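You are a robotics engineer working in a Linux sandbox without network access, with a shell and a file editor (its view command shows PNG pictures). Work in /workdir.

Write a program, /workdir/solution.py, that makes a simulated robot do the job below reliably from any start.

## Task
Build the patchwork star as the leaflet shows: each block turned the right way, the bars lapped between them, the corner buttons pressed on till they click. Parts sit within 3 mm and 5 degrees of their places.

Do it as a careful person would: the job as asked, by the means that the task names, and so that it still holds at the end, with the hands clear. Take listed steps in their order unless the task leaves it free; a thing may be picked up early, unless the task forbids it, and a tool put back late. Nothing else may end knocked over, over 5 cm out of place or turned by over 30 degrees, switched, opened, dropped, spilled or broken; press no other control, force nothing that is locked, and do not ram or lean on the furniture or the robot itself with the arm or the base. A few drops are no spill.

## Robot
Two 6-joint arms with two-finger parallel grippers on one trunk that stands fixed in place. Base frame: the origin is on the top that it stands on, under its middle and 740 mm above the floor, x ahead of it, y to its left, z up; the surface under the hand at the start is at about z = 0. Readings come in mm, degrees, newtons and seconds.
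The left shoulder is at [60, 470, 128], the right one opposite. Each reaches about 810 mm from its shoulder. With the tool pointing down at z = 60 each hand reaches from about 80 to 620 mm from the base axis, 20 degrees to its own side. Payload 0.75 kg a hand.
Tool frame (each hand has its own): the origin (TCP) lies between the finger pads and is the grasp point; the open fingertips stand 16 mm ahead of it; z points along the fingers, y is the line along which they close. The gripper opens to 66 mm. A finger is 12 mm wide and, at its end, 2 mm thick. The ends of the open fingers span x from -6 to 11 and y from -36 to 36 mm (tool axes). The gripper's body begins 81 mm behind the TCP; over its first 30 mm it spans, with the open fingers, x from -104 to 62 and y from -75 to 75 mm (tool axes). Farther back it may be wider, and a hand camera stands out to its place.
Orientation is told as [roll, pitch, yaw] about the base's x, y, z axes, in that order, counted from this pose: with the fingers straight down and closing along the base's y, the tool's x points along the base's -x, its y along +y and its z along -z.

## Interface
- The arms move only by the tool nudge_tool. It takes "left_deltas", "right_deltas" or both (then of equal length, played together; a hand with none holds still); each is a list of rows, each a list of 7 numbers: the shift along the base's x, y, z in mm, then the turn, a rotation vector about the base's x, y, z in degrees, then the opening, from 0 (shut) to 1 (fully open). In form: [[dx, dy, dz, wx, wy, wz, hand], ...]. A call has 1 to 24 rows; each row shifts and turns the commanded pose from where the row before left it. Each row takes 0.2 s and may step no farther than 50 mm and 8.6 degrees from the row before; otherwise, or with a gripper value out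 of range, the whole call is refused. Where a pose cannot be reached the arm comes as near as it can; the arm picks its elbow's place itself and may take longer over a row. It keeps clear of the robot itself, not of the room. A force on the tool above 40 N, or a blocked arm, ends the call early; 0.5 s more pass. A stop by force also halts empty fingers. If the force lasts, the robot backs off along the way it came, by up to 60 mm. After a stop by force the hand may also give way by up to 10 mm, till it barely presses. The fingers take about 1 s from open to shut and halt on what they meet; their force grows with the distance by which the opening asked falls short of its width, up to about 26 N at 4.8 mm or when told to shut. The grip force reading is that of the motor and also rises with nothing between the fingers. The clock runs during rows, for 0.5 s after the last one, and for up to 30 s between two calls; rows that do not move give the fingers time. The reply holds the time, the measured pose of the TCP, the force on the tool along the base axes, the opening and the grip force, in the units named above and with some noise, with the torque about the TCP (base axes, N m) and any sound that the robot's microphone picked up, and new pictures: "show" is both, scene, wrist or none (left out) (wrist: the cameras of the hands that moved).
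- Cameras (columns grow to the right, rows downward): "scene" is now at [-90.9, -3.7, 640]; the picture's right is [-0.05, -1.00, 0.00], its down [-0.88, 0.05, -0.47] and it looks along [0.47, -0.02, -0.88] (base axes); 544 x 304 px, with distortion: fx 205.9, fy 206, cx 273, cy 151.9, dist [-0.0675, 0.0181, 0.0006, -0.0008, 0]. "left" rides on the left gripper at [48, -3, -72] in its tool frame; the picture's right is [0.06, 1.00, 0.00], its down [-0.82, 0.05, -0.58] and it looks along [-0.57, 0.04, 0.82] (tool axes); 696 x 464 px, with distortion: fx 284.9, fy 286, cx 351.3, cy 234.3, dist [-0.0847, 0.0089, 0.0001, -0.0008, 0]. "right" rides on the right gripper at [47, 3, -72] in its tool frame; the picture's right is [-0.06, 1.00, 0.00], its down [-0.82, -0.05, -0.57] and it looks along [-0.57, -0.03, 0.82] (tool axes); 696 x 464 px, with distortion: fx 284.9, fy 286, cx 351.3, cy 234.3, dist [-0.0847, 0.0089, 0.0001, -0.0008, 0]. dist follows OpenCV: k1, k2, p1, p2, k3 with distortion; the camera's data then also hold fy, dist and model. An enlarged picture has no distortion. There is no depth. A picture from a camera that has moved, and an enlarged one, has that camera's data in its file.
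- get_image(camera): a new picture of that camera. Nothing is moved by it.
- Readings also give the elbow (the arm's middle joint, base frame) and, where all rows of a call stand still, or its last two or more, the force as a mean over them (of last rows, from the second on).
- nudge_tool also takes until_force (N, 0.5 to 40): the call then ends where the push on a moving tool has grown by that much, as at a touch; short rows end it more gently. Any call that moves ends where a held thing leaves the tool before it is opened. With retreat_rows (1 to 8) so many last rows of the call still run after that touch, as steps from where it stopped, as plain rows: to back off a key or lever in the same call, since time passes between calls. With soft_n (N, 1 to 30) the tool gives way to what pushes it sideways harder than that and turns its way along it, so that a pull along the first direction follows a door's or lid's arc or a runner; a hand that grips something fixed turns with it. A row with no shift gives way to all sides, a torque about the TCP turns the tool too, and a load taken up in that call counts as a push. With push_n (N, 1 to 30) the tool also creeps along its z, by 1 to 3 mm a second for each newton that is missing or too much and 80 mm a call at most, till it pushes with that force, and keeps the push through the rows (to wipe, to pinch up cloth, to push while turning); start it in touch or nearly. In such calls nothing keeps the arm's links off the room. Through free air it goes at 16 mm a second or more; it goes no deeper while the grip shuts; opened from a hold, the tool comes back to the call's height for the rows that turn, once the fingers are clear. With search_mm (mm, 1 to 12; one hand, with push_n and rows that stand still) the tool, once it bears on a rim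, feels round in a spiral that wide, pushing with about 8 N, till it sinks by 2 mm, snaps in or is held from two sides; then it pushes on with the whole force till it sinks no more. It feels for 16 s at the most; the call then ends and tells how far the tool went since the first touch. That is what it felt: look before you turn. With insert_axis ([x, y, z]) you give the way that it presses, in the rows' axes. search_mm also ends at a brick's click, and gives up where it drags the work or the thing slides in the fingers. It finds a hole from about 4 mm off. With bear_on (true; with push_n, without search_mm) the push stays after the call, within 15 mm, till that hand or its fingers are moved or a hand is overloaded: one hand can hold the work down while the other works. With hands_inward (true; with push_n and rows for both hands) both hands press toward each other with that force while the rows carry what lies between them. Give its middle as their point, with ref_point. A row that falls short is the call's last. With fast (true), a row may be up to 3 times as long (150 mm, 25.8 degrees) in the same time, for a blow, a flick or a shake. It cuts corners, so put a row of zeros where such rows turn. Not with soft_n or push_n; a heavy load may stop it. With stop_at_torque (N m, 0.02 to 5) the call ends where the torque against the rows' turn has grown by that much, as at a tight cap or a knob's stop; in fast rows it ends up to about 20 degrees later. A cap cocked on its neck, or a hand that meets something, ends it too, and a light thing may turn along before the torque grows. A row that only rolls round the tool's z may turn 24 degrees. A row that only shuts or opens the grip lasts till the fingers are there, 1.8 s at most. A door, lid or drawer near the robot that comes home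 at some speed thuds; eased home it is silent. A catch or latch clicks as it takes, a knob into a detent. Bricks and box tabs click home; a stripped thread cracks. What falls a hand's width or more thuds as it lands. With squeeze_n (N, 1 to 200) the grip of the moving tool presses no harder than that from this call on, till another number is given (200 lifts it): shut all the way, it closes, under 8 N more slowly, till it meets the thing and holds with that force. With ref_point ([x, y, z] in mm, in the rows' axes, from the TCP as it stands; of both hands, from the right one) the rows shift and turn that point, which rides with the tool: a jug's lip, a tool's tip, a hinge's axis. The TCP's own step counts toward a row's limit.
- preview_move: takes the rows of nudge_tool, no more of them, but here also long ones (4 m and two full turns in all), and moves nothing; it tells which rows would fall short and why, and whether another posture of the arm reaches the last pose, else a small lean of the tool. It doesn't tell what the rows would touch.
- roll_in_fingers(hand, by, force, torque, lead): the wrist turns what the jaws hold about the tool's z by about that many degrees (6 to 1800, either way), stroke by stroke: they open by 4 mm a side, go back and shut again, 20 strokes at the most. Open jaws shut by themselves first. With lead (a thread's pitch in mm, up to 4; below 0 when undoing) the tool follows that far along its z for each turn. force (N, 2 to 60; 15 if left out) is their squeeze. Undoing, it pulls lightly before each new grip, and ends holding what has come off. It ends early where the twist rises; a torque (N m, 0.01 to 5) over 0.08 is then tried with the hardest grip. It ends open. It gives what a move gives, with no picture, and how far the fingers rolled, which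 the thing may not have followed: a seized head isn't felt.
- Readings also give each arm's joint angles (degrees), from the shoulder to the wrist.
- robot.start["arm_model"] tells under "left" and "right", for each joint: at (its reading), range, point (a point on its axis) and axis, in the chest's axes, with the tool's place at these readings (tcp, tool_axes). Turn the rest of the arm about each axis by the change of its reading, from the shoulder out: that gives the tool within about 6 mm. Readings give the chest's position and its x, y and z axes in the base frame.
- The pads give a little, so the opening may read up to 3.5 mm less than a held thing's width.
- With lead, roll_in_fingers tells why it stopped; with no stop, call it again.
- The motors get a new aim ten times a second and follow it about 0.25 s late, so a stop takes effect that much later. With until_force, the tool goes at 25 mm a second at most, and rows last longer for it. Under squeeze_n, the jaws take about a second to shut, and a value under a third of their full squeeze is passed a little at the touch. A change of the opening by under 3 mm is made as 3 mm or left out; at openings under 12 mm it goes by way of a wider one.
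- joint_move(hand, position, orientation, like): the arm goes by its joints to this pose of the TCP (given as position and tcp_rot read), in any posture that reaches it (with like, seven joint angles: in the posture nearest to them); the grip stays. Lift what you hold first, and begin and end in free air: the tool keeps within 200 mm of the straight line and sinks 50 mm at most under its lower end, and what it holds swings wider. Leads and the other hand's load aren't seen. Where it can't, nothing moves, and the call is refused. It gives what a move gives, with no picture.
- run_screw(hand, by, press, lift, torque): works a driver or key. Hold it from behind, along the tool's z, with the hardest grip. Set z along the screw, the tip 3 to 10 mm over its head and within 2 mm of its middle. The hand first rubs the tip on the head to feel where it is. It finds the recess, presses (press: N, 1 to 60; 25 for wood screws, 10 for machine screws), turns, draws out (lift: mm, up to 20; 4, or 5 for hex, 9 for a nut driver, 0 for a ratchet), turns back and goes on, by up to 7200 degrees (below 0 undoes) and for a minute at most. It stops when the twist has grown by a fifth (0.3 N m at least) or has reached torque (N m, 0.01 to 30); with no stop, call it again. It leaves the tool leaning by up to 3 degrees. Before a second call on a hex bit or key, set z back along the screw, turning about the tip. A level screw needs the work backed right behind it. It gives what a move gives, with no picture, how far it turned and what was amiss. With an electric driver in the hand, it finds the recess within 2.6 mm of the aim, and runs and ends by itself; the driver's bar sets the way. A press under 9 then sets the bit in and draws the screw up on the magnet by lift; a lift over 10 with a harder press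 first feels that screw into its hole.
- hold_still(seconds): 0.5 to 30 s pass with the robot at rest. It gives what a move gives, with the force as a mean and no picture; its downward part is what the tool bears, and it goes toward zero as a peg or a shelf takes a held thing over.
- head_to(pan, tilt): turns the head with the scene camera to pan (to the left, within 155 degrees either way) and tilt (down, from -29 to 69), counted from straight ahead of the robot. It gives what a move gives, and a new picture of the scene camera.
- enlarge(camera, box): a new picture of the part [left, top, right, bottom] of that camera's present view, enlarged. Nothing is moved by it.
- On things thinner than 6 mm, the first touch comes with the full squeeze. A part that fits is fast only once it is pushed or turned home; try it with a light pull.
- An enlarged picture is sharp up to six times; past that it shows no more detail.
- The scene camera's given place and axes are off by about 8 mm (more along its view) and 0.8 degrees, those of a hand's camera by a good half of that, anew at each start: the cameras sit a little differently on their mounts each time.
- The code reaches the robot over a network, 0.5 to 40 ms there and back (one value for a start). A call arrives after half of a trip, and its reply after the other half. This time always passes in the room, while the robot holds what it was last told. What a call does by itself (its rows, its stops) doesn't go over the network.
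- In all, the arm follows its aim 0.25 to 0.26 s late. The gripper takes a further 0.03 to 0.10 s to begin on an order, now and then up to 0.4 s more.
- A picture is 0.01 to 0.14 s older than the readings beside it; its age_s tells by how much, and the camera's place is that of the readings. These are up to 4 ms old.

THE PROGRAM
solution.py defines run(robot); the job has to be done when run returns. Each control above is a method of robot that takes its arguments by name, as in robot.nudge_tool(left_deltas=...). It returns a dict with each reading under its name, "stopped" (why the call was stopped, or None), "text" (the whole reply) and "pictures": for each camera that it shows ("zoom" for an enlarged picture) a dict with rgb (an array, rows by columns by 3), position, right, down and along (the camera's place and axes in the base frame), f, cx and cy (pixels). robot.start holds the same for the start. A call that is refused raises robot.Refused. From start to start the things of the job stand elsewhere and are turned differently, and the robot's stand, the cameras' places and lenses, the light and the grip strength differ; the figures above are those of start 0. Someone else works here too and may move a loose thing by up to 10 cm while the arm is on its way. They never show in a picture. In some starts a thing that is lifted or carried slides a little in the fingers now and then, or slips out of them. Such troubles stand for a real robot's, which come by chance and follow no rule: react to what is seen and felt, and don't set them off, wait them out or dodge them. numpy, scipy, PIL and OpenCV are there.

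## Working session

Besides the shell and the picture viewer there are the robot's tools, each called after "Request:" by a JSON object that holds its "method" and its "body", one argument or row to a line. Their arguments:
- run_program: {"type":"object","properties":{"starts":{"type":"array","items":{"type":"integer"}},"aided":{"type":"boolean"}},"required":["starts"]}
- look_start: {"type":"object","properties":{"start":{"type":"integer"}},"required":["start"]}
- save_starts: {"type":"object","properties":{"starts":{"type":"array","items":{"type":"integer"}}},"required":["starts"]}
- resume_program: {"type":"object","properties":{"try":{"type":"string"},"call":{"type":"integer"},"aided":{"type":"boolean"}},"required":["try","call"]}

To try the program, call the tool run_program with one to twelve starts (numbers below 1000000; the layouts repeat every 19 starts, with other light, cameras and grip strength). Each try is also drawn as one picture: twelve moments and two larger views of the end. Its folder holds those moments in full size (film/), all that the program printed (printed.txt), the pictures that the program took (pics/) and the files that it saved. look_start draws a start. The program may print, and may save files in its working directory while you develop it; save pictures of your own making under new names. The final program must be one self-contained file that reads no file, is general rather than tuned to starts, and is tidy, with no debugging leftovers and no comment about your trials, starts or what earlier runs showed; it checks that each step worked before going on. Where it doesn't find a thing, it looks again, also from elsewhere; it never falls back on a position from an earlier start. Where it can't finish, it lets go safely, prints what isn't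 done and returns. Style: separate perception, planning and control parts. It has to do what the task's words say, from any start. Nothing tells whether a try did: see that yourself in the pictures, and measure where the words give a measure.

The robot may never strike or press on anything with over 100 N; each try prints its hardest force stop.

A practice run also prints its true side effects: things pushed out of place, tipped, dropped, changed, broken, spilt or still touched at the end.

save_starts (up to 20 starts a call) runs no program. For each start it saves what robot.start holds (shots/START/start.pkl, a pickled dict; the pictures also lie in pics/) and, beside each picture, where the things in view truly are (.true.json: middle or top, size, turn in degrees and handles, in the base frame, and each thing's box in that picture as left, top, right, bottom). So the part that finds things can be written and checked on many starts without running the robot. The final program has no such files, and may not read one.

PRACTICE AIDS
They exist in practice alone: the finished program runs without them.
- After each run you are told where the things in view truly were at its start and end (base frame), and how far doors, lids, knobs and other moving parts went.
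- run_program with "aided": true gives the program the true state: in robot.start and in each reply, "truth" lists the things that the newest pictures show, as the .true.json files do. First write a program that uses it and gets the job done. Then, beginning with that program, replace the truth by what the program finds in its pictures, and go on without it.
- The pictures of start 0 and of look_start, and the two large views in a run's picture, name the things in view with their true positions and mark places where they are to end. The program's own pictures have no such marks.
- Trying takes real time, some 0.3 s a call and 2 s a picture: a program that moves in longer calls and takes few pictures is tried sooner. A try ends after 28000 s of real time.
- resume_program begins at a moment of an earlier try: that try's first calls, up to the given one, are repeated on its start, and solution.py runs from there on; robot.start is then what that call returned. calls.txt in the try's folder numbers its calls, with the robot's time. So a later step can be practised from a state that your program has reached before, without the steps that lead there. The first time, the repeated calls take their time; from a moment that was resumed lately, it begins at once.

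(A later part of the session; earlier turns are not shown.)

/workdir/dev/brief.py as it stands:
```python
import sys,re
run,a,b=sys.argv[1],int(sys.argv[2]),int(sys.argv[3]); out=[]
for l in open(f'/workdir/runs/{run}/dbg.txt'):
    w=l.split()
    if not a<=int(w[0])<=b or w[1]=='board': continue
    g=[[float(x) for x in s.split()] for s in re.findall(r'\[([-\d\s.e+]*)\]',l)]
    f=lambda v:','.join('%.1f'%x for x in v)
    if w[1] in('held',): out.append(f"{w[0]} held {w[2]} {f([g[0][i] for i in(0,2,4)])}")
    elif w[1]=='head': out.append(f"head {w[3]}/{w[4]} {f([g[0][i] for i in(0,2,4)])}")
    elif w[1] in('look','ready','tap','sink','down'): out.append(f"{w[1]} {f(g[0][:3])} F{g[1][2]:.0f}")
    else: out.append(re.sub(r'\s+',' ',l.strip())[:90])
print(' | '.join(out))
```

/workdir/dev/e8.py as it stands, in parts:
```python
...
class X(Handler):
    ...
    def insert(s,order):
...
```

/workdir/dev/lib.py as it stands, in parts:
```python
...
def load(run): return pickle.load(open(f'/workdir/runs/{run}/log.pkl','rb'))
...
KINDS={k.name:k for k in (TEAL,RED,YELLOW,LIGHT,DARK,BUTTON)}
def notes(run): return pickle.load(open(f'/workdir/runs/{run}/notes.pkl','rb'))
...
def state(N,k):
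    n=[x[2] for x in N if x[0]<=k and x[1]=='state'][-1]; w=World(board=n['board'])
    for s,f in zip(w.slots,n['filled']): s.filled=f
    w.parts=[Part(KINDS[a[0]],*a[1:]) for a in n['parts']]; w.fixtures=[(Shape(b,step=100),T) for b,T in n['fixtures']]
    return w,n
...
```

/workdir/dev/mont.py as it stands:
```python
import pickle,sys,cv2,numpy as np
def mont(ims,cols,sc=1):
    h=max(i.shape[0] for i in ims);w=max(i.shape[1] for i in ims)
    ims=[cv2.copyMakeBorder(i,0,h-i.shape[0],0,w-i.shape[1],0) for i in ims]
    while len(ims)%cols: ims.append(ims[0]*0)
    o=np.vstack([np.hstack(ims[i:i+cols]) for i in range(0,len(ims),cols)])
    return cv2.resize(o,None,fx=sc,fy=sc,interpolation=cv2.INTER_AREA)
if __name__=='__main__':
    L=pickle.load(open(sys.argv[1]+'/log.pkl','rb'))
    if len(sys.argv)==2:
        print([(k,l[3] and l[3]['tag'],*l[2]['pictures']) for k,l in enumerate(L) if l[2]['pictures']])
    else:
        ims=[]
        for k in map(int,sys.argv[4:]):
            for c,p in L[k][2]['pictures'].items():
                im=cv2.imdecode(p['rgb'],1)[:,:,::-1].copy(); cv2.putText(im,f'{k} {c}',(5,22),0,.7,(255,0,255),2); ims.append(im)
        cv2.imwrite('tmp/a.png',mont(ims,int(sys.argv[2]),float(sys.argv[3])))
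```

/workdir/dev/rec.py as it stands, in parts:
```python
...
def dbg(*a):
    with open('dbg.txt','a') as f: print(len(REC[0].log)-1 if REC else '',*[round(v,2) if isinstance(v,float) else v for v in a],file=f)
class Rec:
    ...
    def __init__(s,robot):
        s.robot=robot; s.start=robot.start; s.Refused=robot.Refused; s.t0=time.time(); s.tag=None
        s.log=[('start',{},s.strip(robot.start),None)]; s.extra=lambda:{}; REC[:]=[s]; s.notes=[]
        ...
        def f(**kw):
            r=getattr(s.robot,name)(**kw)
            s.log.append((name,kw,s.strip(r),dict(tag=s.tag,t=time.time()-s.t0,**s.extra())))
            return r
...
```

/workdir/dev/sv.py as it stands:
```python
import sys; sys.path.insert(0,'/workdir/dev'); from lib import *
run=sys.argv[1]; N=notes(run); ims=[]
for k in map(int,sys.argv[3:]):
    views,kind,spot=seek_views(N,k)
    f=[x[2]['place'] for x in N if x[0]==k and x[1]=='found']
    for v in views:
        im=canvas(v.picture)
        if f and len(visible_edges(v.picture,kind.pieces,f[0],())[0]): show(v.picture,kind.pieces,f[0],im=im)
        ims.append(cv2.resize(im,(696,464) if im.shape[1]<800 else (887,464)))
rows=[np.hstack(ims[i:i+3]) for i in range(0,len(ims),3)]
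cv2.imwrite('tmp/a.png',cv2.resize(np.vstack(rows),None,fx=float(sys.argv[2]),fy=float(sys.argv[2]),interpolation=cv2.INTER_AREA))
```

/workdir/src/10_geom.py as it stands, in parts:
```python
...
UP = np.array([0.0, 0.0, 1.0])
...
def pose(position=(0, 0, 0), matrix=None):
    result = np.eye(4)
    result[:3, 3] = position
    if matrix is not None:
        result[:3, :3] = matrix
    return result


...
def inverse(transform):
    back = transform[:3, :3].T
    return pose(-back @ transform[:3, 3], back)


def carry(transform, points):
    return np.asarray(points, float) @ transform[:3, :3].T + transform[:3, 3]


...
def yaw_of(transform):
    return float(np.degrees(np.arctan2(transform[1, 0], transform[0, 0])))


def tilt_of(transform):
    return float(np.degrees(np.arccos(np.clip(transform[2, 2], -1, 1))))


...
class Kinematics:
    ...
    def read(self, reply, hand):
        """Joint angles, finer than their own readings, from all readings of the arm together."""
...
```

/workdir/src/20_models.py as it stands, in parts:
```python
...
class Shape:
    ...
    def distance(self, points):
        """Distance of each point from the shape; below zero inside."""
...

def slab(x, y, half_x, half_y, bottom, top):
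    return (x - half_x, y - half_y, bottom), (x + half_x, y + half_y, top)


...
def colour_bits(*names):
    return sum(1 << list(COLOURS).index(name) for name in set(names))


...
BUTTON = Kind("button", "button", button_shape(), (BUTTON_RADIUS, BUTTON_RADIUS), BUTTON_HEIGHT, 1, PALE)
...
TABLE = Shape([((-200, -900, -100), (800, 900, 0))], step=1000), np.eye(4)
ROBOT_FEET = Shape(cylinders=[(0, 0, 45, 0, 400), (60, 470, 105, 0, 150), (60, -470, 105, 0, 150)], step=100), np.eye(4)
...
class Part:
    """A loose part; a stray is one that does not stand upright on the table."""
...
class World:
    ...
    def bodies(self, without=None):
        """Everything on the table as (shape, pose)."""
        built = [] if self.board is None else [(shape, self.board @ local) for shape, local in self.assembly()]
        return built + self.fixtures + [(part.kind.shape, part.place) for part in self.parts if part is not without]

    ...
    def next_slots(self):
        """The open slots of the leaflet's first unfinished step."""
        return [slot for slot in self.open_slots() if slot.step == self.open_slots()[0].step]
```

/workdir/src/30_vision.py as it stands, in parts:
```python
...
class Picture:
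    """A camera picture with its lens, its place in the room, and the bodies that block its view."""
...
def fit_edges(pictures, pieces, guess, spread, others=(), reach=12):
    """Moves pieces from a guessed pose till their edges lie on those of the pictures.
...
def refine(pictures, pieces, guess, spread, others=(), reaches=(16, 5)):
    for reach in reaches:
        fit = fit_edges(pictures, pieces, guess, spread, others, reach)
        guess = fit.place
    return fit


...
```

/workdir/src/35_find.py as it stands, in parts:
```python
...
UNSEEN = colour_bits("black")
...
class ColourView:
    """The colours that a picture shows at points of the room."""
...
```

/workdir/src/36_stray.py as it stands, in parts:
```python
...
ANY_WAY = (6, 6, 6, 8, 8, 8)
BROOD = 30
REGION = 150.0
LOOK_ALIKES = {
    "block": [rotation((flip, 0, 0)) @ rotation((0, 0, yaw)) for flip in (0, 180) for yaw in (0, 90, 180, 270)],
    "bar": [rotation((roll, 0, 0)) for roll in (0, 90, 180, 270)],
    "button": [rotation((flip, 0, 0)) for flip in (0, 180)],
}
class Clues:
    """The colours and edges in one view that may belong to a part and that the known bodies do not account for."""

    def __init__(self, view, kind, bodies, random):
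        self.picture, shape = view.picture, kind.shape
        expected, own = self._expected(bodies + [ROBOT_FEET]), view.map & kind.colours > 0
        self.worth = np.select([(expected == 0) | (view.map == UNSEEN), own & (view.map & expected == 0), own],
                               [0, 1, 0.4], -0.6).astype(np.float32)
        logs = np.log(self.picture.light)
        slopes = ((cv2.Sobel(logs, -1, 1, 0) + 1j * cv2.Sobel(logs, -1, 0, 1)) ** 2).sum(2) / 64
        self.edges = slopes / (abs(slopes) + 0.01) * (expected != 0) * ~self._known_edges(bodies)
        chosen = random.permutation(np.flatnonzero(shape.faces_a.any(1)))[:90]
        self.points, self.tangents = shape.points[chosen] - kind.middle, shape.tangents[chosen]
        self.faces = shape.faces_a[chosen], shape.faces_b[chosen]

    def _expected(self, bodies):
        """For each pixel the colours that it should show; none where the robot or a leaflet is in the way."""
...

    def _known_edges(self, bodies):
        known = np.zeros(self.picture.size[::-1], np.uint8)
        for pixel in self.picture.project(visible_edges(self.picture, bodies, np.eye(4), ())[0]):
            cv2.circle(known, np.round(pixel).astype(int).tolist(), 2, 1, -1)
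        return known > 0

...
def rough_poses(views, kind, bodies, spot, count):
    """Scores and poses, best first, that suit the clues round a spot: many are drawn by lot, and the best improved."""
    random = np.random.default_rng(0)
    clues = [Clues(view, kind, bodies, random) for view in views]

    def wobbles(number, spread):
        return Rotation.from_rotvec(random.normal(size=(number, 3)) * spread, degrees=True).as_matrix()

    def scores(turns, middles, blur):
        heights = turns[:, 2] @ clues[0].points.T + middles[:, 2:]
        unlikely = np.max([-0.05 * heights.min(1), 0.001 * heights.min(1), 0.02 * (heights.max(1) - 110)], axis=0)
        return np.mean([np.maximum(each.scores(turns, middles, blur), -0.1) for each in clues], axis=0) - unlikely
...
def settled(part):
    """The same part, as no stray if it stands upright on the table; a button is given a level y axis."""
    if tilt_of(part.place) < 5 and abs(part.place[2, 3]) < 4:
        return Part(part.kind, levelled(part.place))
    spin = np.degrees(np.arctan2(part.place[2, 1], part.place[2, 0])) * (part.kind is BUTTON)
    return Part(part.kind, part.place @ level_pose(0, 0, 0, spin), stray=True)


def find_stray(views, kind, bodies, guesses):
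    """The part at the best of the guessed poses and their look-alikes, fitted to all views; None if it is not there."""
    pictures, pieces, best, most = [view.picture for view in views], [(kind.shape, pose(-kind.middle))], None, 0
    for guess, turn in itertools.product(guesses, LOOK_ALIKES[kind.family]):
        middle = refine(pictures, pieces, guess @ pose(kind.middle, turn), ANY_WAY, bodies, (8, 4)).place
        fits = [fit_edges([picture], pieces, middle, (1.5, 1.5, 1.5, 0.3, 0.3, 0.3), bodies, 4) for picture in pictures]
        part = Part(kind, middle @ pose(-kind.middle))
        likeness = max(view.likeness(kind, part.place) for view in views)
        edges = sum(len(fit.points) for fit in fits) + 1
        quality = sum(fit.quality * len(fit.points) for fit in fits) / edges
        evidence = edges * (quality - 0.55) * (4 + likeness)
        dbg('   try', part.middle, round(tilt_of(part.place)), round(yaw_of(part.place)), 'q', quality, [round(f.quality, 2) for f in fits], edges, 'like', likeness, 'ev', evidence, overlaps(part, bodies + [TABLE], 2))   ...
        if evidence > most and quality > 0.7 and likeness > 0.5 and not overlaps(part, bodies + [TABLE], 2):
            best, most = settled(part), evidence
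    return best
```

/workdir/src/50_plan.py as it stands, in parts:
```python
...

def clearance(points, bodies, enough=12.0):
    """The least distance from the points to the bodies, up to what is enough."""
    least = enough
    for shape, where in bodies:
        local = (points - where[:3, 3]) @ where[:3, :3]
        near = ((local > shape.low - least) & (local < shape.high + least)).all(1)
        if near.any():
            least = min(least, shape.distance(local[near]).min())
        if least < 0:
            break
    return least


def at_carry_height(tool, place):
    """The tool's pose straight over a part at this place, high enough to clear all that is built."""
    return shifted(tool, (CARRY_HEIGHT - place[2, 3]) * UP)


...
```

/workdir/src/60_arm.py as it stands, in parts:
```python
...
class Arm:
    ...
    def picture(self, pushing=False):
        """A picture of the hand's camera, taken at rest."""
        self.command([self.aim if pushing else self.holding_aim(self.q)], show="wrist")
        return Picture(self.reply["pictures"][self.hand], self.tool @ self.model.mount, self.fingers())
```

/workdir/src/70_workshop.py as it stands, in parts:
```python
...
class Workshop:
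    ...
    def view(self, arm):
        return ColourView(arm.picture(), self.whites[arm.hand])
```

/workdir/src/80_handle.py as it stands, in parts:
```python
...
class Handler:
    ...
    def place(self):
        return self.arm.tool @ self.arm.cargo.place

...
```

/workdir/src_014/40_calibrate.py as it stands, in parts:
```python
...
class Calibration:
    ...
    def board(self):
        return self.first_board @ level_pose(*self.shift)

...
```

View /workdir/tmp/a.png

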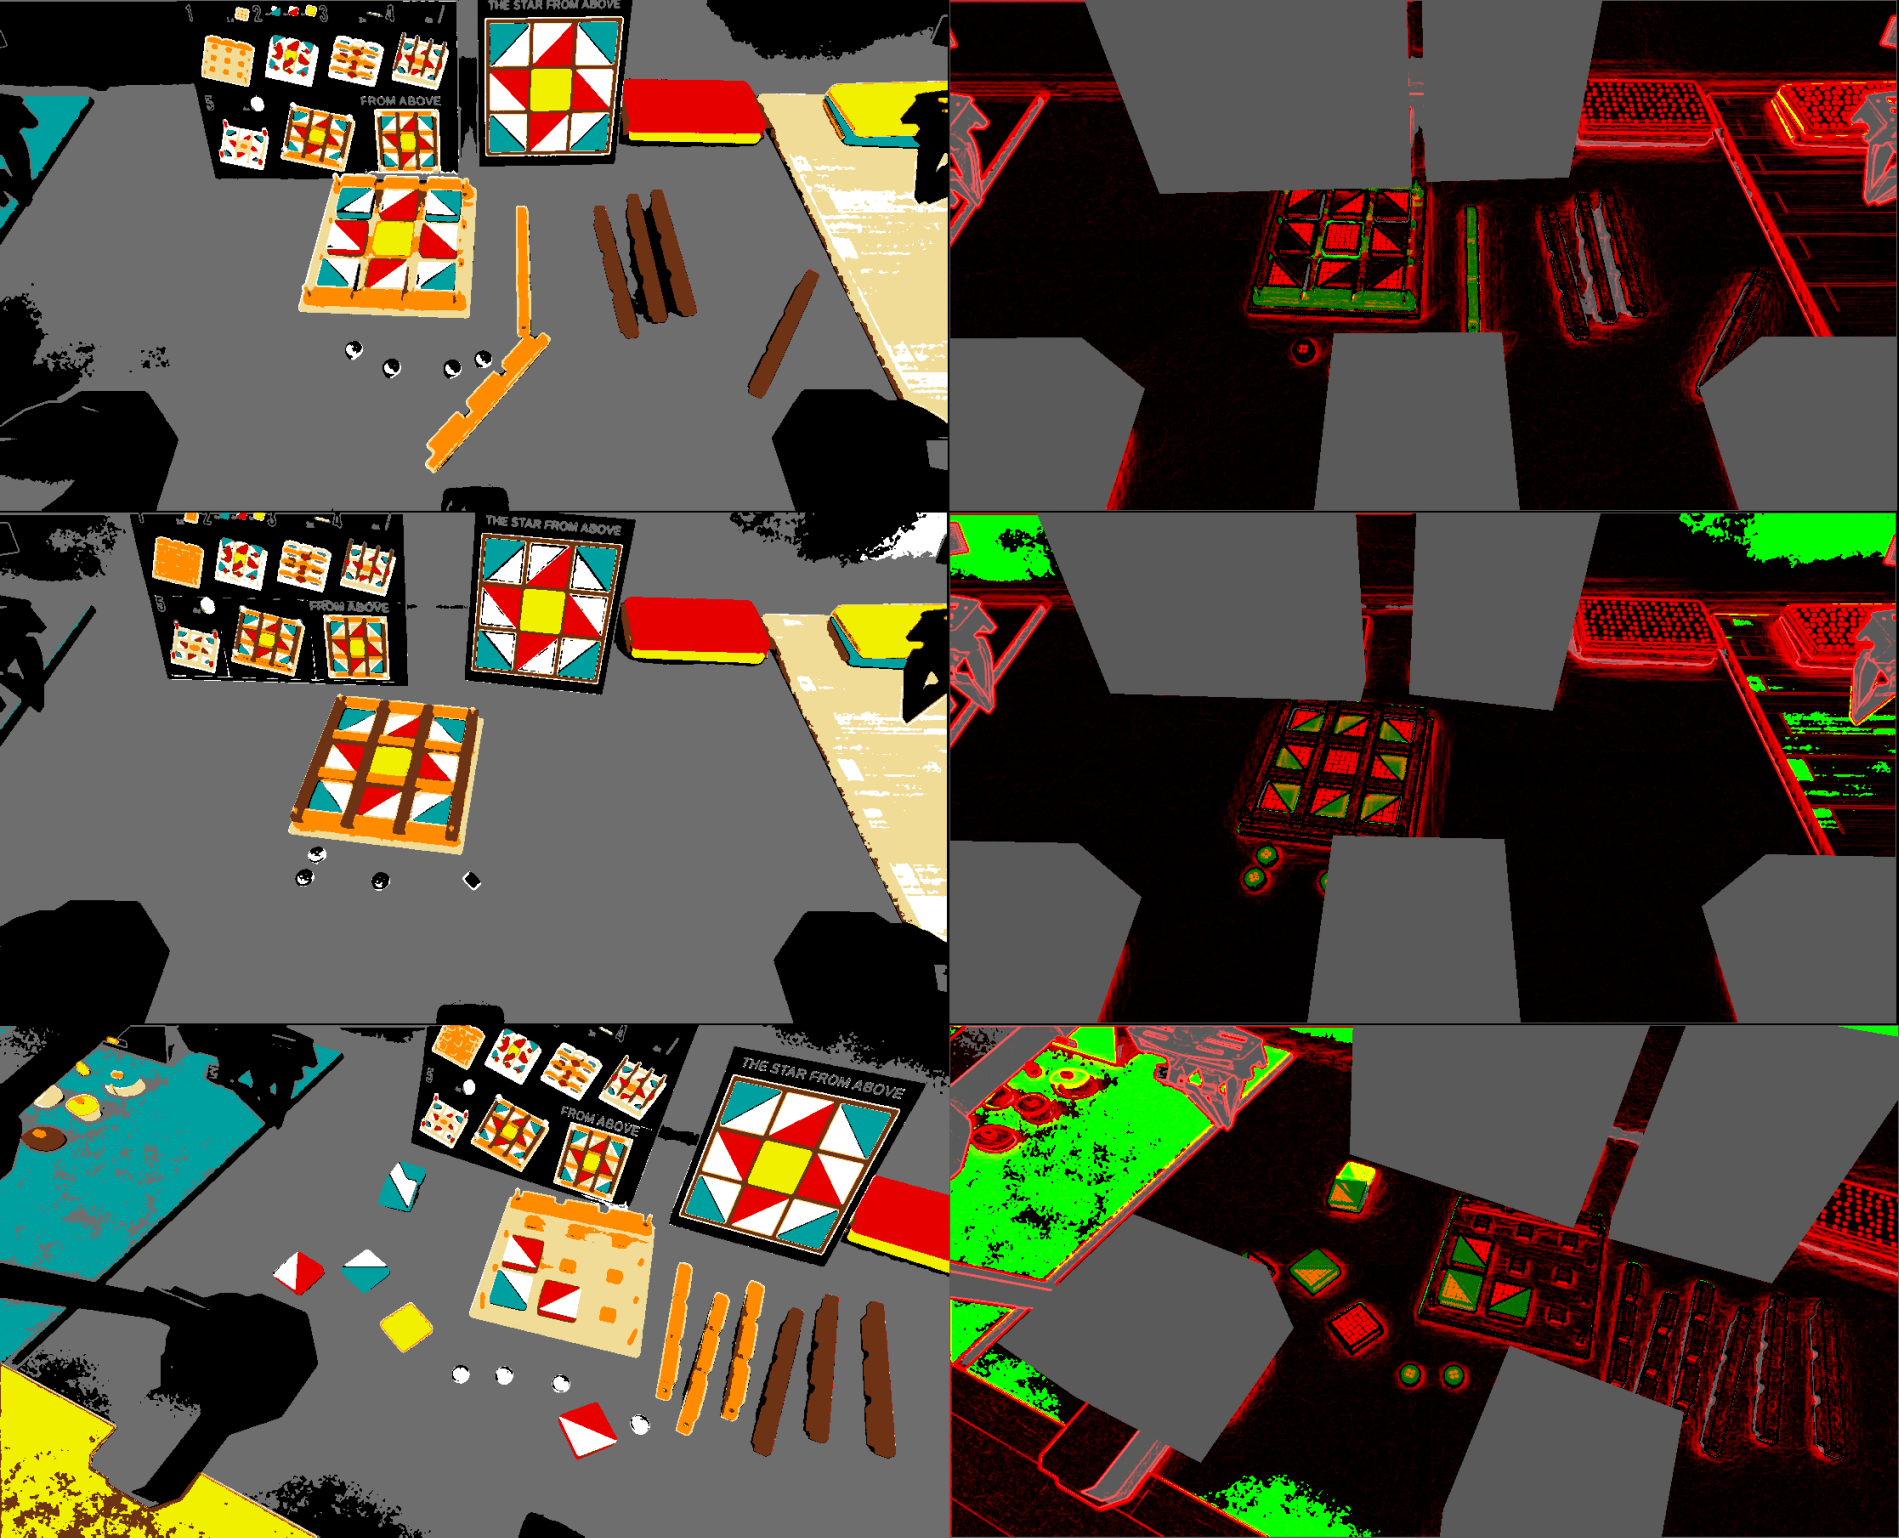

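```bash
cd /workdir && cp -r src src_015 && python3 - <<'EOF'
p='src/36_stray.py'; s=open(p).read()
s=s.replace('''REGION = 150.0
''','''REGION = 150.0
LARGEST_HEAP = 15000.0
''')
s=s.replace('''    def __init__(self, view, kind, bodies, random):
        self.picture, shape = view.picture, kind.shape
        expected, own = self._expected(bodies + [ROBOT_FEET]), view.map & kind.colours > 0
''','''    def __init__(self, view, kind, bodies, spot, random):
        self.picture, shape = view.picture, kind.shape
        expected, own = self._expected(bodies), view.map & kind.colours > 0
        expected[self._background((view.map & (expected | UNSEEN | colour_bits("grey")) == 0) & (expected != 0), spot)] = 0
''')
s=s.replace('''    def _known_edges(self''','''    def _background(self, unexplained, spot):
        """The unexplained patches that are too large to be parts, such as other tables and what lies on them."""
        _, labels, stats, _ = cv2.connectedComponentsWithStats(unexplained.astype(np.uint8))
        pixel = np.linalg.norm(self.picture.place[:3, 3] - np.r_[spot, 0]) / self.picture.focal[0]
        large = unexplained & (stats[labels, cv2.CC_STAT_AREA] * pixel ** 2 > LARGEST_HEAP)
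        return cv2.dilate(large.astype(np.uint8), np.ones((13, 13))) > 0

    def _known_edges(self''')
s=s.replace("Clues(view, kind, bodies, random)","Clues(view, kind, bodies, spot, random)")
s=s.replace("if tilt_of(part.place) < 5 and","if tilt_of(part.place) < (10 if part.kind is BUTTON else 5) and")
i=s.index('def find_stray')
s=s[:i]+'''def weigh_stray(views, kind, bodies, guess):
    """Fits a part to all views; returns how much speaks for it, whether that is enough, and the part."""
    pictures, pieces = [view.picture for view in views], [(kind.shape, pose(-kind.middle))]
    near = [body for body in bodies if clearance(carry(guess, kind.probes), [body], 60) < 60]
    middle = refine(pictures, pieces, guess @ pose(kind.middle), ANY_WAY, near, (8, 4)).place
    fits = [fit_edges([picture], pieces, middle, (1.5, 1.5, 1.5, 0.3, 0.3, 0.3), near, 4) for picture in pictures]
    part = Part(kind, middle @ pose(-kind.middle))
    likeness = max(view.likeness(kind, part.place) for view in views)
    edges = sum(len(fit.points) for fit in fits) + 1
    quality = sum(fit.quality * len(fit.points) for fit in fits) / edges
    sunk = -min(shape.distance(carry(inverse(where) @ part.place, kind.shape.points)).min() for shape, where in near + [TABLE])
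    evidence = edges * (quality - 0.55) * (4 + likeness)
    dbg('   try', part.middle, round(tilt_of(part.place)), round(yaw_of(part.place)), 'q', quality, [round(f.quality, 2) for f in fits], [len(f.points) for f in fits], 'like', likeness, 'ev', evidence, 'sunk', sunk)  #DBG
    TRIED.append((evidence, quality, likeness, sunk, [len(f.points) for f in fits], [f.quality for f in fits], part))  #DBG
    return evidence, quality > 0.7 and likeness > 0.5 and sunk < 5, part


def find_stray(views, kind, bodies, guesses):
    """The part at the best of the guessed poses and their look-alikes; None if it is not there."""
    trials = sorted((weigh_stray(views, kind, bodies, guess) for guess in guesses), key=lambda trial: -trial[0])
    trials += [weigh_stray(views, kind, bodies, part.place @ pose(kind.middle, turn) @ pose(-kind.middle))
               for _, _, part in trials[:2] for turn in LOOK_ALIKES[kind.family][1:]]
    best = max((trial for trial in trials if trial[1]), key=lambda trial: trial[0], default=None)
    return best and settled(best[2])
'''
open(p,'w').write(s)
# move clearance() to the models part, as perception uses it as well
p='src/50_plan.py'; s=open(p).read()
a=s.index('def clearance'); b=s.index('def at_carry_height'); fn=s[a:b]; s=s[:a]+s[b:]; open(p,'w').write(s)
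p='src/20_models.py'; s=open(p).read(); s=s.replace('def slab(',fn+'def slab(',1); open(p,'w').write(s)
EOF
echo 'TRIED=[]' >> dev/lib.py; echo 'TRIED=[]' >> dev/rec.py
cat > tmp/mkcases.py <<'EOF'
import sys; sys.path.insert(0,'/workdir/dev'); from lib import *
import lib
cases=[]
for run in sys.argv[1:]:
    L=load(run); N=notes(run); lines=[l for l in open(f'/workdir/runs/{run}/dbg.txt') if ' SEEK ' in l]; j=0
    for i,(k,what,n) in enumerate(N):
        if what!='seek': continue
        st=N[i+1][2]; w,_=state([N[i+1]],k); kind=KINDS[n['kind']]
        known=[p.middle for p in w.parts]+[carry(w.board@s.local,s.kind.middle) for s in w.slots if s.filled]+[w.board[:3,3]+25*UP]
        js=[j for j in range(k,-1,-1) if L[j][0]=='head_to'][:3]; out={}
        for j in js:
            for t in L[j][2].get('truth') or []:
                c=np.array(t['centre'])
                if min(np.linalg.norm(c-x) for x in known)>9: out[tuple(int(x) for x in np.round(c))]=(t['name'],t['tilt'],t['yaw'])
        prev=[x for x in N[:i] if x[1]=='state' and x[0]<js[-1]]
        cases.append(dict(run=run,k=k,seek=n,state=N[i+1],truth=out,found=[x[2]['place'] for x in N[i+2:i+3] if x[1]=='found'],prev=prev[-1] if prev else None))
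    print(run,len(cases))
# keep the first two looks after each survey, and every look that found something
keep_=[]; 
for i,c in enumerate(cases):
    near=any(abs(np.array(p[:2])-c['seek']['spot']).max()<150 for p in c['truth'])
    if c['found'] or near or i==0 or c['k']-cases[i-1]['k']>12 or i%12==0: keep_.append(c)
pickle.dump(keep_,open('/workdir/tmp/cases.pkl','wb')); print(len(keep_))
EOF
python3 tmp/mkcases.py 015_start100 015_start101 015_start102 015_start103
```

```text
015_start100 152
015_start101 174
015_start102 185
015_start103 455
156
```

```bash
cd /workdir && cat > tmp/ev.py <<'EOF'
import os; os.environ['OMP_NUM_THREADS']='1'; os.environ['OPENBLAS_NUM_THREADS']='1'
import sys; sys.path.insert(0,'/workdir/dev'); from lib import *
import lib, multiprocessing as mp
cv2.setNumThreads(1)
cases=pickle.load(open('tmp/cases.pkl','rb'))
def setup(c):
    n=c['seek']; views=[ColourView(Picture({**d,'rgb':cv2.imdecode(d['rgb'],1)},place,bl),white) for d,place,bl,white in n['views']]
    w,_=state([c['state']],10**6); return views,w,KINDS[n['kind']],n['spot']
def one(i):
    c=cases[i]; views,w,kind,spot=setup(c); t=time.time()
    s,p=rough_poses(views[-1:],kind,w.bodies(),spot,1)[0]; lead=carry(p,kind.middle)
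    R=rough_poses(views,kind,w.bodies(),spot,4); t1=time.time(); TRIED.clear()
    part=find_stray(views,kind,w.bodies(),[p for _,p in R]+[p]+[w.board@x.local for x in w.next_slots() if x.kind is kind])
    T=[(np.array(p),v) for p,v in c['truth'].items() if v[0].split()[-1]==kind.family]
    d=lambda m:min([999]+[np.linalg.norm(m-p) for p,_ in T])
    inreg=[tuple(int(x) for x in p)+(v[1],) for p,v in T if abs(p[:2]-spot).max()<150]
    ok=[x for x in TRIED if x[1]>.7 and x[2]>.5 and x[3]<5]; b=max(ok or TRIED,key=lambda x:x[0])
    return f"{i} {c['run'][-3:]}:{c['k']} {kind.name[:6]} {inreg} head {s:.2f} d{d(lead):.0f} all {R[0][0]:.2f} | {'FOUND' if part else 'none '} d{d(b[6].middle):.0f} t{tilt_of(b[6].place):.0f} ev{b[0]:.0f} q{b[1]:.2f} l{b[2]:.2f} s{b[3]:.0f} {b[4]} {np.round(b[5],1)} {t1-t:.0f}+{time.time()-t1:.0f}s"+(f" {b[6].middle.round()}" if kind is BUTTON else '')
if __name__=='__main__':
    idx=[int(x) for x in sys.argv[1:]] or [i for i,c in enumerate(cases) if c['run'][-3:]!='103' or c['k']<400 or c['k']>1600]
    with mp.Pool(2) as P:
        for r in P.imap(one,idx): print(r,flush=True)
EOF
time timeout 560 python3 tmp/ev.py > tmp/ev.txt; wc -l tmp/ev.txt; sed 's/  */ /g' tmp/ev.txt | cut -c1-150
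```

```text
107 tmp/ev.txt
0 100:283 button [] head 0.63 d999 all 0.45 | none d999 t98 ev33 q0.94 l1.00 s9 [0, 16, 0] [0. 1. 0.] 8+0s [392. 213. 11.]
1 100:306 button [] head 1.30 d999 all 0.79 | FOUND d999 t7 ev476 q0.84 l0.88 s2 [104, 111, 123] [0.8 0.8 0.9] 8+0s [289. 318. 6.]
2 100:478 light [(155, -17, 8, 90)] head 1.50 d4 all 0.54 | FOUND d3 t91 ev1145 q0.88 l0.95 s2 [148, 259, 286] [0.9 0.9 0.8] 8+1s
3 100:496 light [(155, -17, 8, 90)] head 1.50 d3 all 0.55 | FOUND d3 t90 ev882 q0.87 l0.95 s2 [255, 0, 293] [0.9 0. 0.8] 8+1s
4 100:502 light [] head 0.55 d197 all 0.41 | FOUND d199 t1 ev344 q0.95 l1.00 s2 [106, 66, 0] [0.9 1. 0. ] 8+1s
5 100:547 light [(155, -17, 8, 90)] head 1.64 d9 all 0.65 | FOUND d3 t90 ev976 q0.86 l0.97 s2 [274, 54, 303] [1. 1. 0.7] 8+1s
6 100:551 light [(155, -17, 8, 90)] head 1.51 d8 all 0.54 | FOUND d3 t90 ev1037 q0.89 l0.95 s3 [265, 52, 294] [1. 1. 0.8] 8+1s
7 100:557 light [] head 0.58 d787 all 0.14 | none d242 t91 ev221 q0.66 l0.17 s7 [0, 214, 256] [0. 0.7 0.6] 8+1s
8 100:563 light [(155, -17, 8, 90)] head 1.51 d4 all 0.52 | FOUND d3 t91 ev1149 q0.89 l0.95 s2 [145, 257, 286] [0.9 1. 0.8] 8+1s
9 100:640 light [(232, 0, 17, 95), (155, -17, 8, 90)] head 1.63 d7 all 0.92 | FOUND d2 t95 ev1522 q1.00 l0.93 s1 [149, 240, 300] [1. 1. 1.] 8+1s
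10 100:646 light [(155, -17, 8, 90)] head 1.56 d7 all 0.55 | FOUND d3 t90 ev1112 q0.87 l0.95 s2 [148, 262, 286] [0.9 0.9 0.8] 8+1s
11 100:653 light [] head 0.57 d792 all 0.14 | none d303 t10 ev171 q0.76 l0.20 s8 [0, 0, 196] [0. 0. 0.8] 8+1s
12 100:662 light [(155, -17, 8, 90)] head 1.56 d8 all 0.55 | FOUND d3 t91 ev1112 q0.88 l0.93 s2 [145, 261, 286] [1. 1. 0.8] 8+1s
13 100:703 button [] head 0.53 d999 all 0.53 | FOUND d999 t20 ev283 q0.93 l1.00 s4 [49, 42, 56] [0.9 1. 0.9] 8+0s [190. 110. 6.]
14 100:712 button [] head 0.64 d999 all 0.35 | none d999 t65 ev-38 q0.50 l0.00 s-19 [101, 0, 99] [0.4 0. 0.6] 8+0s [ 144. -487. 33.]
15 100:734 button [] head 0.76 d999 all 0.42 | none d999 t164 ev123 q0.78 l0.00 s-29 [108, 0, 24] [0.8 0. 0.9] 8+0s [12. -0. 39.]
16 100:817 light [] head 1.13 d44 all 0.52 | none d299 t4 ev158 q0.64 l0.21 s5 [0, 130, 266] [0. 0.5 0.7] 7+1s
17 100:827 light [(155, -17, 8, 90)] head 1.57 d10 all 0.57 | FOUND d3 t90 ev1059 q0.86 l0.98 s2 [161, 247, 286] [0.9 0.9 0.8] 8+1s
18 100:831 light [] head 0.57 d197 all 0.48 | FOUND d195 t165 ev635 q0.76 l0.98 s5 [132, 250, 216] [0.9 0.8 0.6] 8+1s
19 100:898 button [] head 0.82 d999 all 0.23 | none d999 t44 ev148 q0.92 l0.00 s-57 [0, 0, 99] [0. 0. 0.9] 8+0s [558. 679. 70.]
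20 100:915 button [] head 0.49 d999 all 0.59 | FOUND d999 t2 ev288 q0.92 l1.00 s1 [58, 77, 21] [0.9 0.9 1. ] 7+0s [220. 59. 6.]
21 100:967 light [(294, 137, 48, 90), (291, 129, 26, 0)] head 0.97 d31 all 0.32 | FOUND d2 t92 ev1718 q0.94 l0.94 s1 [268, 305, 328] [1. 0.9 1. ] 7+1s
22 100:971 light [(294, 137, 48, 90), (291, 129, 26, 0)] head 0.99 d20 all 0.34 | none d136 t6 ev274 q0.73 l0.24 s4 [24, 128, 213] [0.5 0.8 0.7] 7+1s
23 100:975 light [] head 0.97 d20 all 0.34 | FOUND d2 t92 ev1575 q0.93 l0.90 s1 [238, 270, 328] [0.8 1. 1. ] 8+1s
24 100:979 light [(291, 129, 26, 0)] head 0.51 d6 all 0.31 | FOUND d25 t85 ev896 q0.90 l0.93 s3 [115, 120, 277] [0.8 0.8 1. ] 9+1s
25 100:984 light [(291, 129, 26, 0)] head 0.56 d20 all 0.35 | FOUND d1 t1 ev206 q0.86 l1.00 s2 [78, 55, 0] [0.8 0.9 0. ] 8+1s
26 100:990 light [(155, -17, 8, 90)] head 1.57 d8 all 0.54 | FOUND d3 t90 ev875 q0.87 l0.98 s2 [258, 0, 294] [1. 0. 0.8] 8+1s
27 100:1009 light [(291, 129, 26, 0)] head 0.51 d25 all 0.20 | none d18 t150 ev240 q0.97 l0.98 s8 [0, 54, 61] [0. 1. 1.] 8+1s
28 100:1093 light [(156, -17, 8, 90)] head 1.54 d9 all 0.54 | FOUND d2 t90 ev1406 q0.93 l0.95 s1 [276, 209, 260] [0.9 1. 1. ] 8+1s
29 100:1110 light [(156, -17, 8, 90)] head 1.53 d12 all 0.62 | FOUND d3 t90 ev985 q0.88 l0.94 s3 [259, 57, 284] [1. 1. 0.8] 9+1s
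30 100:1202 light [] head 0.51 d198 all 0.38 | none d196 t29 ev469 q0.78 l0.97 s6 [68, 224, 119] [0.6 0.8 0.9] 8+1s
31 100:1218 light [(156, -17, 8, 90)] head 1.54 d5 all 0.54 | FOUND d3 t91 ev1130 q0.88 l0.95 s2 [151, 257, 289] [1. 0.9 0.8] 9+1s
32 100:1223 light [] head 0.37 d764 all 0.17 | none d303 t7 ev151 q0.71 l0.14 s4 [0, 0, 222] [0. 0. 0.7] 8+1s
33 100:1275 light [] head 0.23 d423 all 0.14 | none d301 t6 ev181 q0.73 l0.14 s4 [0, 0, 243] [0. 0. 0.7] 9+1s
34 100:1286 light [(156, -17, 8, 90)] head 1.55 d8 all 0.61 | FOUND d3 t90 ev1182 q0.88 l0.97 s2 [178, 242, 294] [0.9 1. 0.8] 8+1s
35 100:1302 light [] head 0.52 d196 all 0.20 | FOUND d198 t0 ev496 q0.94 l1.00 s1 [132, 92, 29] [0.9 1. 1. ] 8+1s
36 100:1348 light [] head 0.23 d409 all 0.13 | none d302 t7 ev158 q0.72 l0.13 s4 [0, 0, 226] [0. 0. 0.7] 8+1s
37 100:1365 light [(156, -17, 8, 90)] head 1.57 d8 all 0.59 | FOUND d3 t90 ev1135 q0.88 l0.97 s2 [152, 248, 286] [0.9 1. 0.8] 8+1s
38 100:1381 light [] head 0.37 d749 all 0.15 | none d302 t7 ev158 q0.72 l0.13 s4 [0, 0, 226] [0. 0. 0.7] 8+1s
39 100:1423 light [] head 0.26 d423 all 0.13 | none d303 t8 ev157 q0.73 l0.15 s4 [0, 0, 205] [0. 0. 0.7] 9+1s
40 100:1435 light [(156, -17, 8, 90)] head 1.57 d14 all 0.77 | FOUND d3 t90 ev1132 q0.87 l0.96 s2 [177, 238, 287] [1. 0.9 0.8] 8+1s
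41 100:1703 dark b [] head 0.95 d24 all 0.46 | none d212 t162 ev279 q0.81 l0.58 s6 [33, 57, 140] [0.8 0.8 0.8] 8+1s
42 100:1707 dark b [(208, 59, 13, 60)] head 1.59 d3 all 0.76 | FOUND d2 t62 ev1494 q0.96 l1.00 s2 [205, 301, 226] [1. 0.9 1. ] 8+1s
43 100:1848 dark b [] head 0.50 d999 all 0.19 | none d999 t5 ev300 q0.69 l0.60 s7 [138, 147, 168] [0.9 0.5 0.7] 8+1s
44 100:1858 dark b [] head 0.33 d999 all 0.13 | none d999 t164 ev173 q0.74 l0.43 s6 [0, 0, 206] [0. 0. 0.7] 8+1s
45 100:1863 dark b [] head 0.54 d999 all 0.14 | none d999 t5 ev230 q0.78 l0.57 s7 [0, 40, 175] [0. 0.8 0.8] 8+1s
46 100:1996 dark b [] head 0.50 d999 all 0.30 | FOUND d999 t1 ev285 q0.98 l1.00 s2 [36, 36, 58] [1. 1. 1.] 8+1s
47 100:2001 dark b [] head 0.50 d999 all 0.39 | FOUND d999 t2 ev410 q0.74 l0.62 s3 [182, 108, 186] [0.8 0.5 0.8] 8+1s
48 100:2037 dark b [] head 0.53 d999 all 0.29 | FOUND d999 t125 ev323 q0.71 l0.84 s5 [12, 171, 233] [0.7 0.7 0.7] 8+1s
49 100:2043 dark b [] head 0.52 d999 all 0.32 | FOUND d999 t5 ev311 q0.74 l0.55 s3 [85, 117, 167] [0.7 0.7 0.8] 8+1s
50 100:2090 dark b [] head 0.48 d999 all 0.40 | FOUND d999 t3 ev283 q0.91 l1.00 s5 [59, 61, 38] [0.9 0.9 1. ] 8+1s
51 100:2123 dark b [] head 0.49 d999 all 0.36 | FOUND d999 t178 ev467 q0.80 l1.00 s2 [115, 106, 159] [0.8 0.8 0.8] 8+1s
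52 100:2172 dark b [] head 1.66 d999 all 0.83 | FOUND d999 t92 ev1506 q0.94 l1.00 s1 [270, 202, 294] [0.9 1. 0.9] 8+1s
53 100:2467 button [] head 1.41 d999 all 1.03 | FOUND d999 t1 ev637 q0.90 l0.96 s2 [121, 123, 127] [0.8 0.9 1. ] 8+0s [502. -33. 5.]
54 101:174 red bl [(340, 130, 33, 23)] head 1.43 d18 all 0.42 | none d7 t8 ev379 q0.69 l0.94 s9 [174, 178, 202] [0.7 0.7 0.7] 8+1s
55 101:178 red bl [(340, 130, 33, 23)] head 1.43 d16 all 0.44 | FOUND d3 t23 ev1055 q0.96 l0.98 s1 [186, 141, 185] [1. 0.9 1. ] 8+1s
56 101:276 teal b [] head 0.62 d272 all 0.36 | FOUND d276 t6 ev92 q0.98 l1.00 s4 [42, 0, 0] [1. 0. 0.] 8+1s
57 101:289 teal b [(422, 418, 19, 23), (468, 431, 9, 0)] head 1.34 d21 all 0.77 | none d11 t21 ev333 q0.67 l0.94 s1 [141, 186, 215] [0.6 0.6 0.8] 8+1s
58 101:295 teal b [(422, 418, 19, 23)] head 1.34 d22 all 0.75 | none d11 t21 ev340 q0.68 l0.94 s1 [141, 186, 216] [0.6 0.6 0.8] 8+1s
59 101:427 teal b [(340, 88, 39, 0)] head 1.58 d31 all 0.50 | FOUND d3 t1 ev1080 q0.90 l1.00 s0 [211, 186, 222] [1. 0.8 0.9] 8+1s
60 101:431 teal b [(340, 88, 39, 0)] head 1.58 d30 all 0.50 | none d13 t9 ev368 q0.70 l0.97 s9 [161, 143, 177] [0.5 0.6 1. ] 8+1s
61 101:503 teal b [(411, 124, 39, 0)] head 1.51 d32 all 1.00 | FOUND d3 t0 ev1106 q0.95 l1.00 s0 [141, 183, 222] [1. 1. 0.9] 8+1s
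62 101:507 teal b [(411, 124, 39, 0)] head 1.51 d31 all 0.48 | none d20 t49 ev172 q0.64 l0.78 s11 [154, 126, 128] [0.4 0.6 0.9] 8+1s
63 101:513 teal b [(411, 124, 39, 0)] head 1.53 d31 all 0.98 | FOUND d3 t0 ev1161 q0.97 l1.00 s0 [141, 183, 222] [1. 1. 1.] 8+1s
64 101:705 teal b [] head 0.75 d105 all 0.44 | FOUND d111 t2 ev318 q0.71 l0.74 s4 [133, 143, 141] [0.6 0.7 0.8] 8+1s
65 101:710 teal b [] head 1.63 d3 all 0.53 | FOUND d2 t33 ev1054 q0.94 l1.00 s1 [183, 219, 141] [0.9 0.9 1. ] 8+1s
66 101:858 light [(178, 9, 14, 91)] head 1.64 d4 all 0.94 | FOUND d3 t91 ev1100 q0.94 l0.89 s-0 [234, 78, 265] [1. 1. 0.9] 8+1s
67 101:1184 dark b [] head 1.67 d313 all 1.17 | FOUND d316 t91 ev1646 q0.95 l1.00 s0 [196, 295, 324] [1. 0.9 1. ] 9+1s
68 102:134 red bl [(353, 151, 27, 31)] head 1.45 d9 all 0.95 | FOUND d7 t29 ev1267 q0.98 l1.00 s1 [186, 220, 183] [1. 1. 1.] 9+1s
69 102:440 teal b [] head 1.63 d7 all 0.50 | FOUND d7 t30 ev1237 q0.98 l1.00 s1 [212, 182, 186] [1. 1. 1.] 8+1s
70 102:526 teal b [(395, -97, 38, 2)] head 1.48 d36 all 0.84 | FOUND d7 t2 ev857 q0.85 l1.00 s0 [141, 222, 217] [0.9 0.7 0.9] 9+1s
71 102:532 teal b [(395, -97, 38, 2)] head 1.48 d36 all 0.85 | FOUND d8 t2 ev895 q0.86 l1.00 s0 [141, 222, 216] [0.9 0.7 0.9] 9+1s
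72 102:648 light [] head 1.48 d15 all 0.76 | FOUND d8 t75 ev1634 q0.95 l0.99 s-0 [201, 294, 332] [0.9 1. 1. ] 9+1s
73 102:754 light [(359, -9, 44, 0)] head 1.14 d11 all 0.82 | FOUND d6 t1 ev1518 q0.94 l1.00 s1 [168, 314, 294] [0.9 0.9 1. ] 9+1s
74 102:840 light [(243, 14, 8, 90)] head 1.65 d6 all 0.54 | FOUND d6 t90 ev1688 q0.97 l0.97 s1 [278, 202, 323] [1. 1. 1.] 9+1s
75 102:949 light [(199, -40, 8, 90)] head 1.62 d6 all 0.59 | FOUND d9 t90 ev1324 q0.85 l0.99 s5 [326, 265, 280] [0.8 0.8 1. ] 8+1s
76 102:1113 dark b [] head 0.45 d219 all 0.32 | FOUND d224 t11 ev270 q0.94 l1.00 s5 [0, 59, 78] [0. 0.9 1. ] 9+1s
77 102:1118 dark b [(344, -287, 8, 90)] head 1.70 d5 all 0.59 | FOUND d9 t91 ev1616 q0.97 l1.00 s0 [202, 235, 327] [1. 1. 1.] 8+1s
78 102:1590 dark b [(392, 67, 40, 180)] head 0.95 d16 all 0.32 | FOUND d10 t0 ev473 q0.73 l0.99 s0 [141, 173, 209] [0.7 0.7 0.8] 9+1s
79 103:129 teal b [(418, 313, 27, 0), (469, 305, 9, 0), (382, 315, 9, 0)] head 1.46 d41 all 0.76 | none d5 t2 ev757 q0.88 l0.90 s5 [111, 159, 192] [0.
80 103:142 teal b [(418, 313, 27, 0), (469, 305, 9, 0), (382, 315, 9, 0)] head 1.50 d54 all 0.75 | FOUND d5 t2 ev746 q0.88 l0.91 s5 [111, 156, 192] [0
81 103:166 teal b [] head 0.44 d196 all 0.14 | none d193 t54 ev86 q0.68 l0.44 s9 [0, 17, 136] [0. 0.2 0.7] 8+1s
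82 103:187 red bl [(418, 313, 27, 0), (469, 305, 9, 0), (382, 315, 9, 0)] head 1.51 d17 all 0.47 | none d5 t2 ev911 q0.96 l0.98 s8 [114, 159, 168] [1.
83 103:193 red bl [(418, 313, 27, 0), (469, 305, 9, 0), (382, 315, 9, 0)] head 1.49 d22 all 0.88 | none d5 t0 ev905 q0.98 l0.99 s8 [115, 139, 168] [1.
84 103:233 red bl [] head 0.52 d206 all 0.47 | FOUND d205 t6 ev367 q0.85 l0.71 s3 [49, 93, 115] [0.7 0.8 1. ] 8+1s
85 103:244 red bl [] head 0.22 d685 all 0.10 | none d727 t139 ev184 q0.70 l0.00 s-32 [133, 0, 168] [0.5 0. 0.9] 9+1s
86 103:272 teal b [] head 0.37 d691 all 0.13 | none d539 t143 ev110 q0.70 l0.00 s11 [43, 0, 135] [0.6 0. 0.7] 8+1s
87 103:279 teal b [(418, 313, 27, 0), (469, 305, 9, 0), (382, 315, 9, 0)] head 1.44 d52 all 0.75 | FOUND d6 t3 ev760 q0.88 l0.88 s4 [112, 159, 194] [0
88 103:308 teal b [] head 0.47 d202 all 0.19 | none d203 t59 ev96 q0.74 l0.50 s9 [0, 0, 113] [0. 0. 0.7] 8+1s
89 103:320 red bl [] head 0.38 d743 all 0.51 | none d191 t176 ev-103 q0.43 l0.00 s4 [0, 0, 213] [0. 0. 0.4] 8+1s
90 103:328 red bl [(418, 313, 27, 0), (469, 305, 9, 0), (382, 315, 9, 0)] head 1.46 d17 all 0.86 | none d5 t0 ev863 q0.98 l1.00 s8 [114, 114, 168] [1.
91 103:371 red bl [] head 0.21 d642 all 0.09 | none d736 t41 ev131 q0.68 l0.00 s-28 [111, 0, 141] [0.5 0. 0.9] 8+1s
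92 103:399 teal b [] head 1.47 d69 all 1.07 | none d5 t2 ev717 q0.85 l0.88 s5 [112, 181, 193] [0.8 0.8 0.9] 8+1s
142 103:1736 red bl [(407, 102, 33, 28)] head 1.50 d7 all 0.51 | FOUND d6 t28 ev1096 q0.90 l0.95 s1 [215, 222, 190] [0.9 0.8 1. ] 8+1s
143 103:1806 red bl [(416, 367, 19, 19)] head 1.60 d6 all 1.64 | FOUND d5 t19 ev1096 q0.92 l1.00 s1 [186, 181, 219] [0.9 1. 0.9] 8+1s
144 103:2153 dark b [(206, -88, 8, 90)] head 1.71 d17 all 1.09 | FOUND d4 t91 ev1835 q0.94 l1.00 s1 [298, 308, 324] [0.9 0.9 1. ] 8+1s
145 103:2159 dark b [(206, -88, 8, 90)] head 1.70 d10 all 1.47 | FOUND d5 t91 ev1621 q0.97 l1.00 s3 [161, 287, 327] [1. 1. 1.] 8+1s
146 103:2340 button [] head 1.79 d999 all 1.15 | FOUND d999 t0 ev642 q0.90 l1.00 s-1 [120, 125, 124] [0.8 0.9 0.9] 8+0s [187. 120. 8.]
147 103:2376 button [] head 1.59 d999 all 1.03 | FOUND d999 t86 ev580 q0.93 l1.00 s1 [83, 126, 99] [0.9 0.9 1. ] 8+0s [183. 185. 11.]
148 103:2433 button [] head 1.58 d999 all 0.53 | FOUND d999 t84 ev654 q0.94 l1.00 s0 [99, 127, 108] [0.9 1. 1. ] 8+0s [189. 1. 12.]
149 103:2445 button [] head 0.57 d999 all 0.21 | none d999 t11 ev77 q0.70 l0.00 s-1 [0, 0, 126] [0. 0. 0.7] 8+0s [254. 25. 49.]
150 103:2523 button [] head 1.79 d999 all 1.09 | FOUND d999 t1 ev590 q0.87 l1.00 s-1 [120, 124, 124] [0.8 0.8 0.9] 7+0s [187. 120. 7.]
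151 103:2552 button [] head 1.78 d999 all 1.15 | FOUND d999 t1 ev617 q0.88 l1.00 s-0 [120, 124, 125] [0.8 0.9 0.9] 8+0s [187. 120. 7.]
152 103:2581 button [] head 1.78 d999 all 1.16 | FOUND d999 t1 ev615 q0.88 l1.00 s-1 [121, 125, 124] [0.8 0.9 0.9] 8+0s [187. 120. 7.]
153 103:2617 button [] head 1.40 d999 all 0.90 | FOUND d999 t25 ev697 q0.93 l0.96 s0 [125, 124, 120] [0.9 0.9 0.9] 8+0s [270. 227. 51.]
154 103:2689 button [] head 1.57 d999 all 0.52 | FOUND d999 t84 ev691 q0.93 l1.00 s0 [128, 127, 109] [0.9 1. 1. ] 9+1s [189. 1. 12.]
155 103:2772 button [] head 1.79 d999 all 0.60 | FOUND d999 t5 ev507 q0.90 l0.96 s0 [45, 125, 123] [0.8 0.9 1. ] 8+0s [189. 59. 7.]
real	8m27.008s
user	15m37.480s
sys	0m56.238s
```

```bash
cd /workdir && python3 dev/sv.py 015_start100 0.8 1863 2043; python3 dev/brief.py 015_start100 1863 2085 | sed 's/bear [^|]*| //g; s/try [^|]*| //g' | cut -c1-2200
```

```text
Traceback (most recent call last):
  File "/workdir/dev/brief.py", line 9, in <module>
    elif w[1]=='head': out.append(f"head {w[3]}/{w[4]} {f([g[0][i] for i in(0,2,4)])}")
                                          ~^^^
IndexError: list index out of range
```

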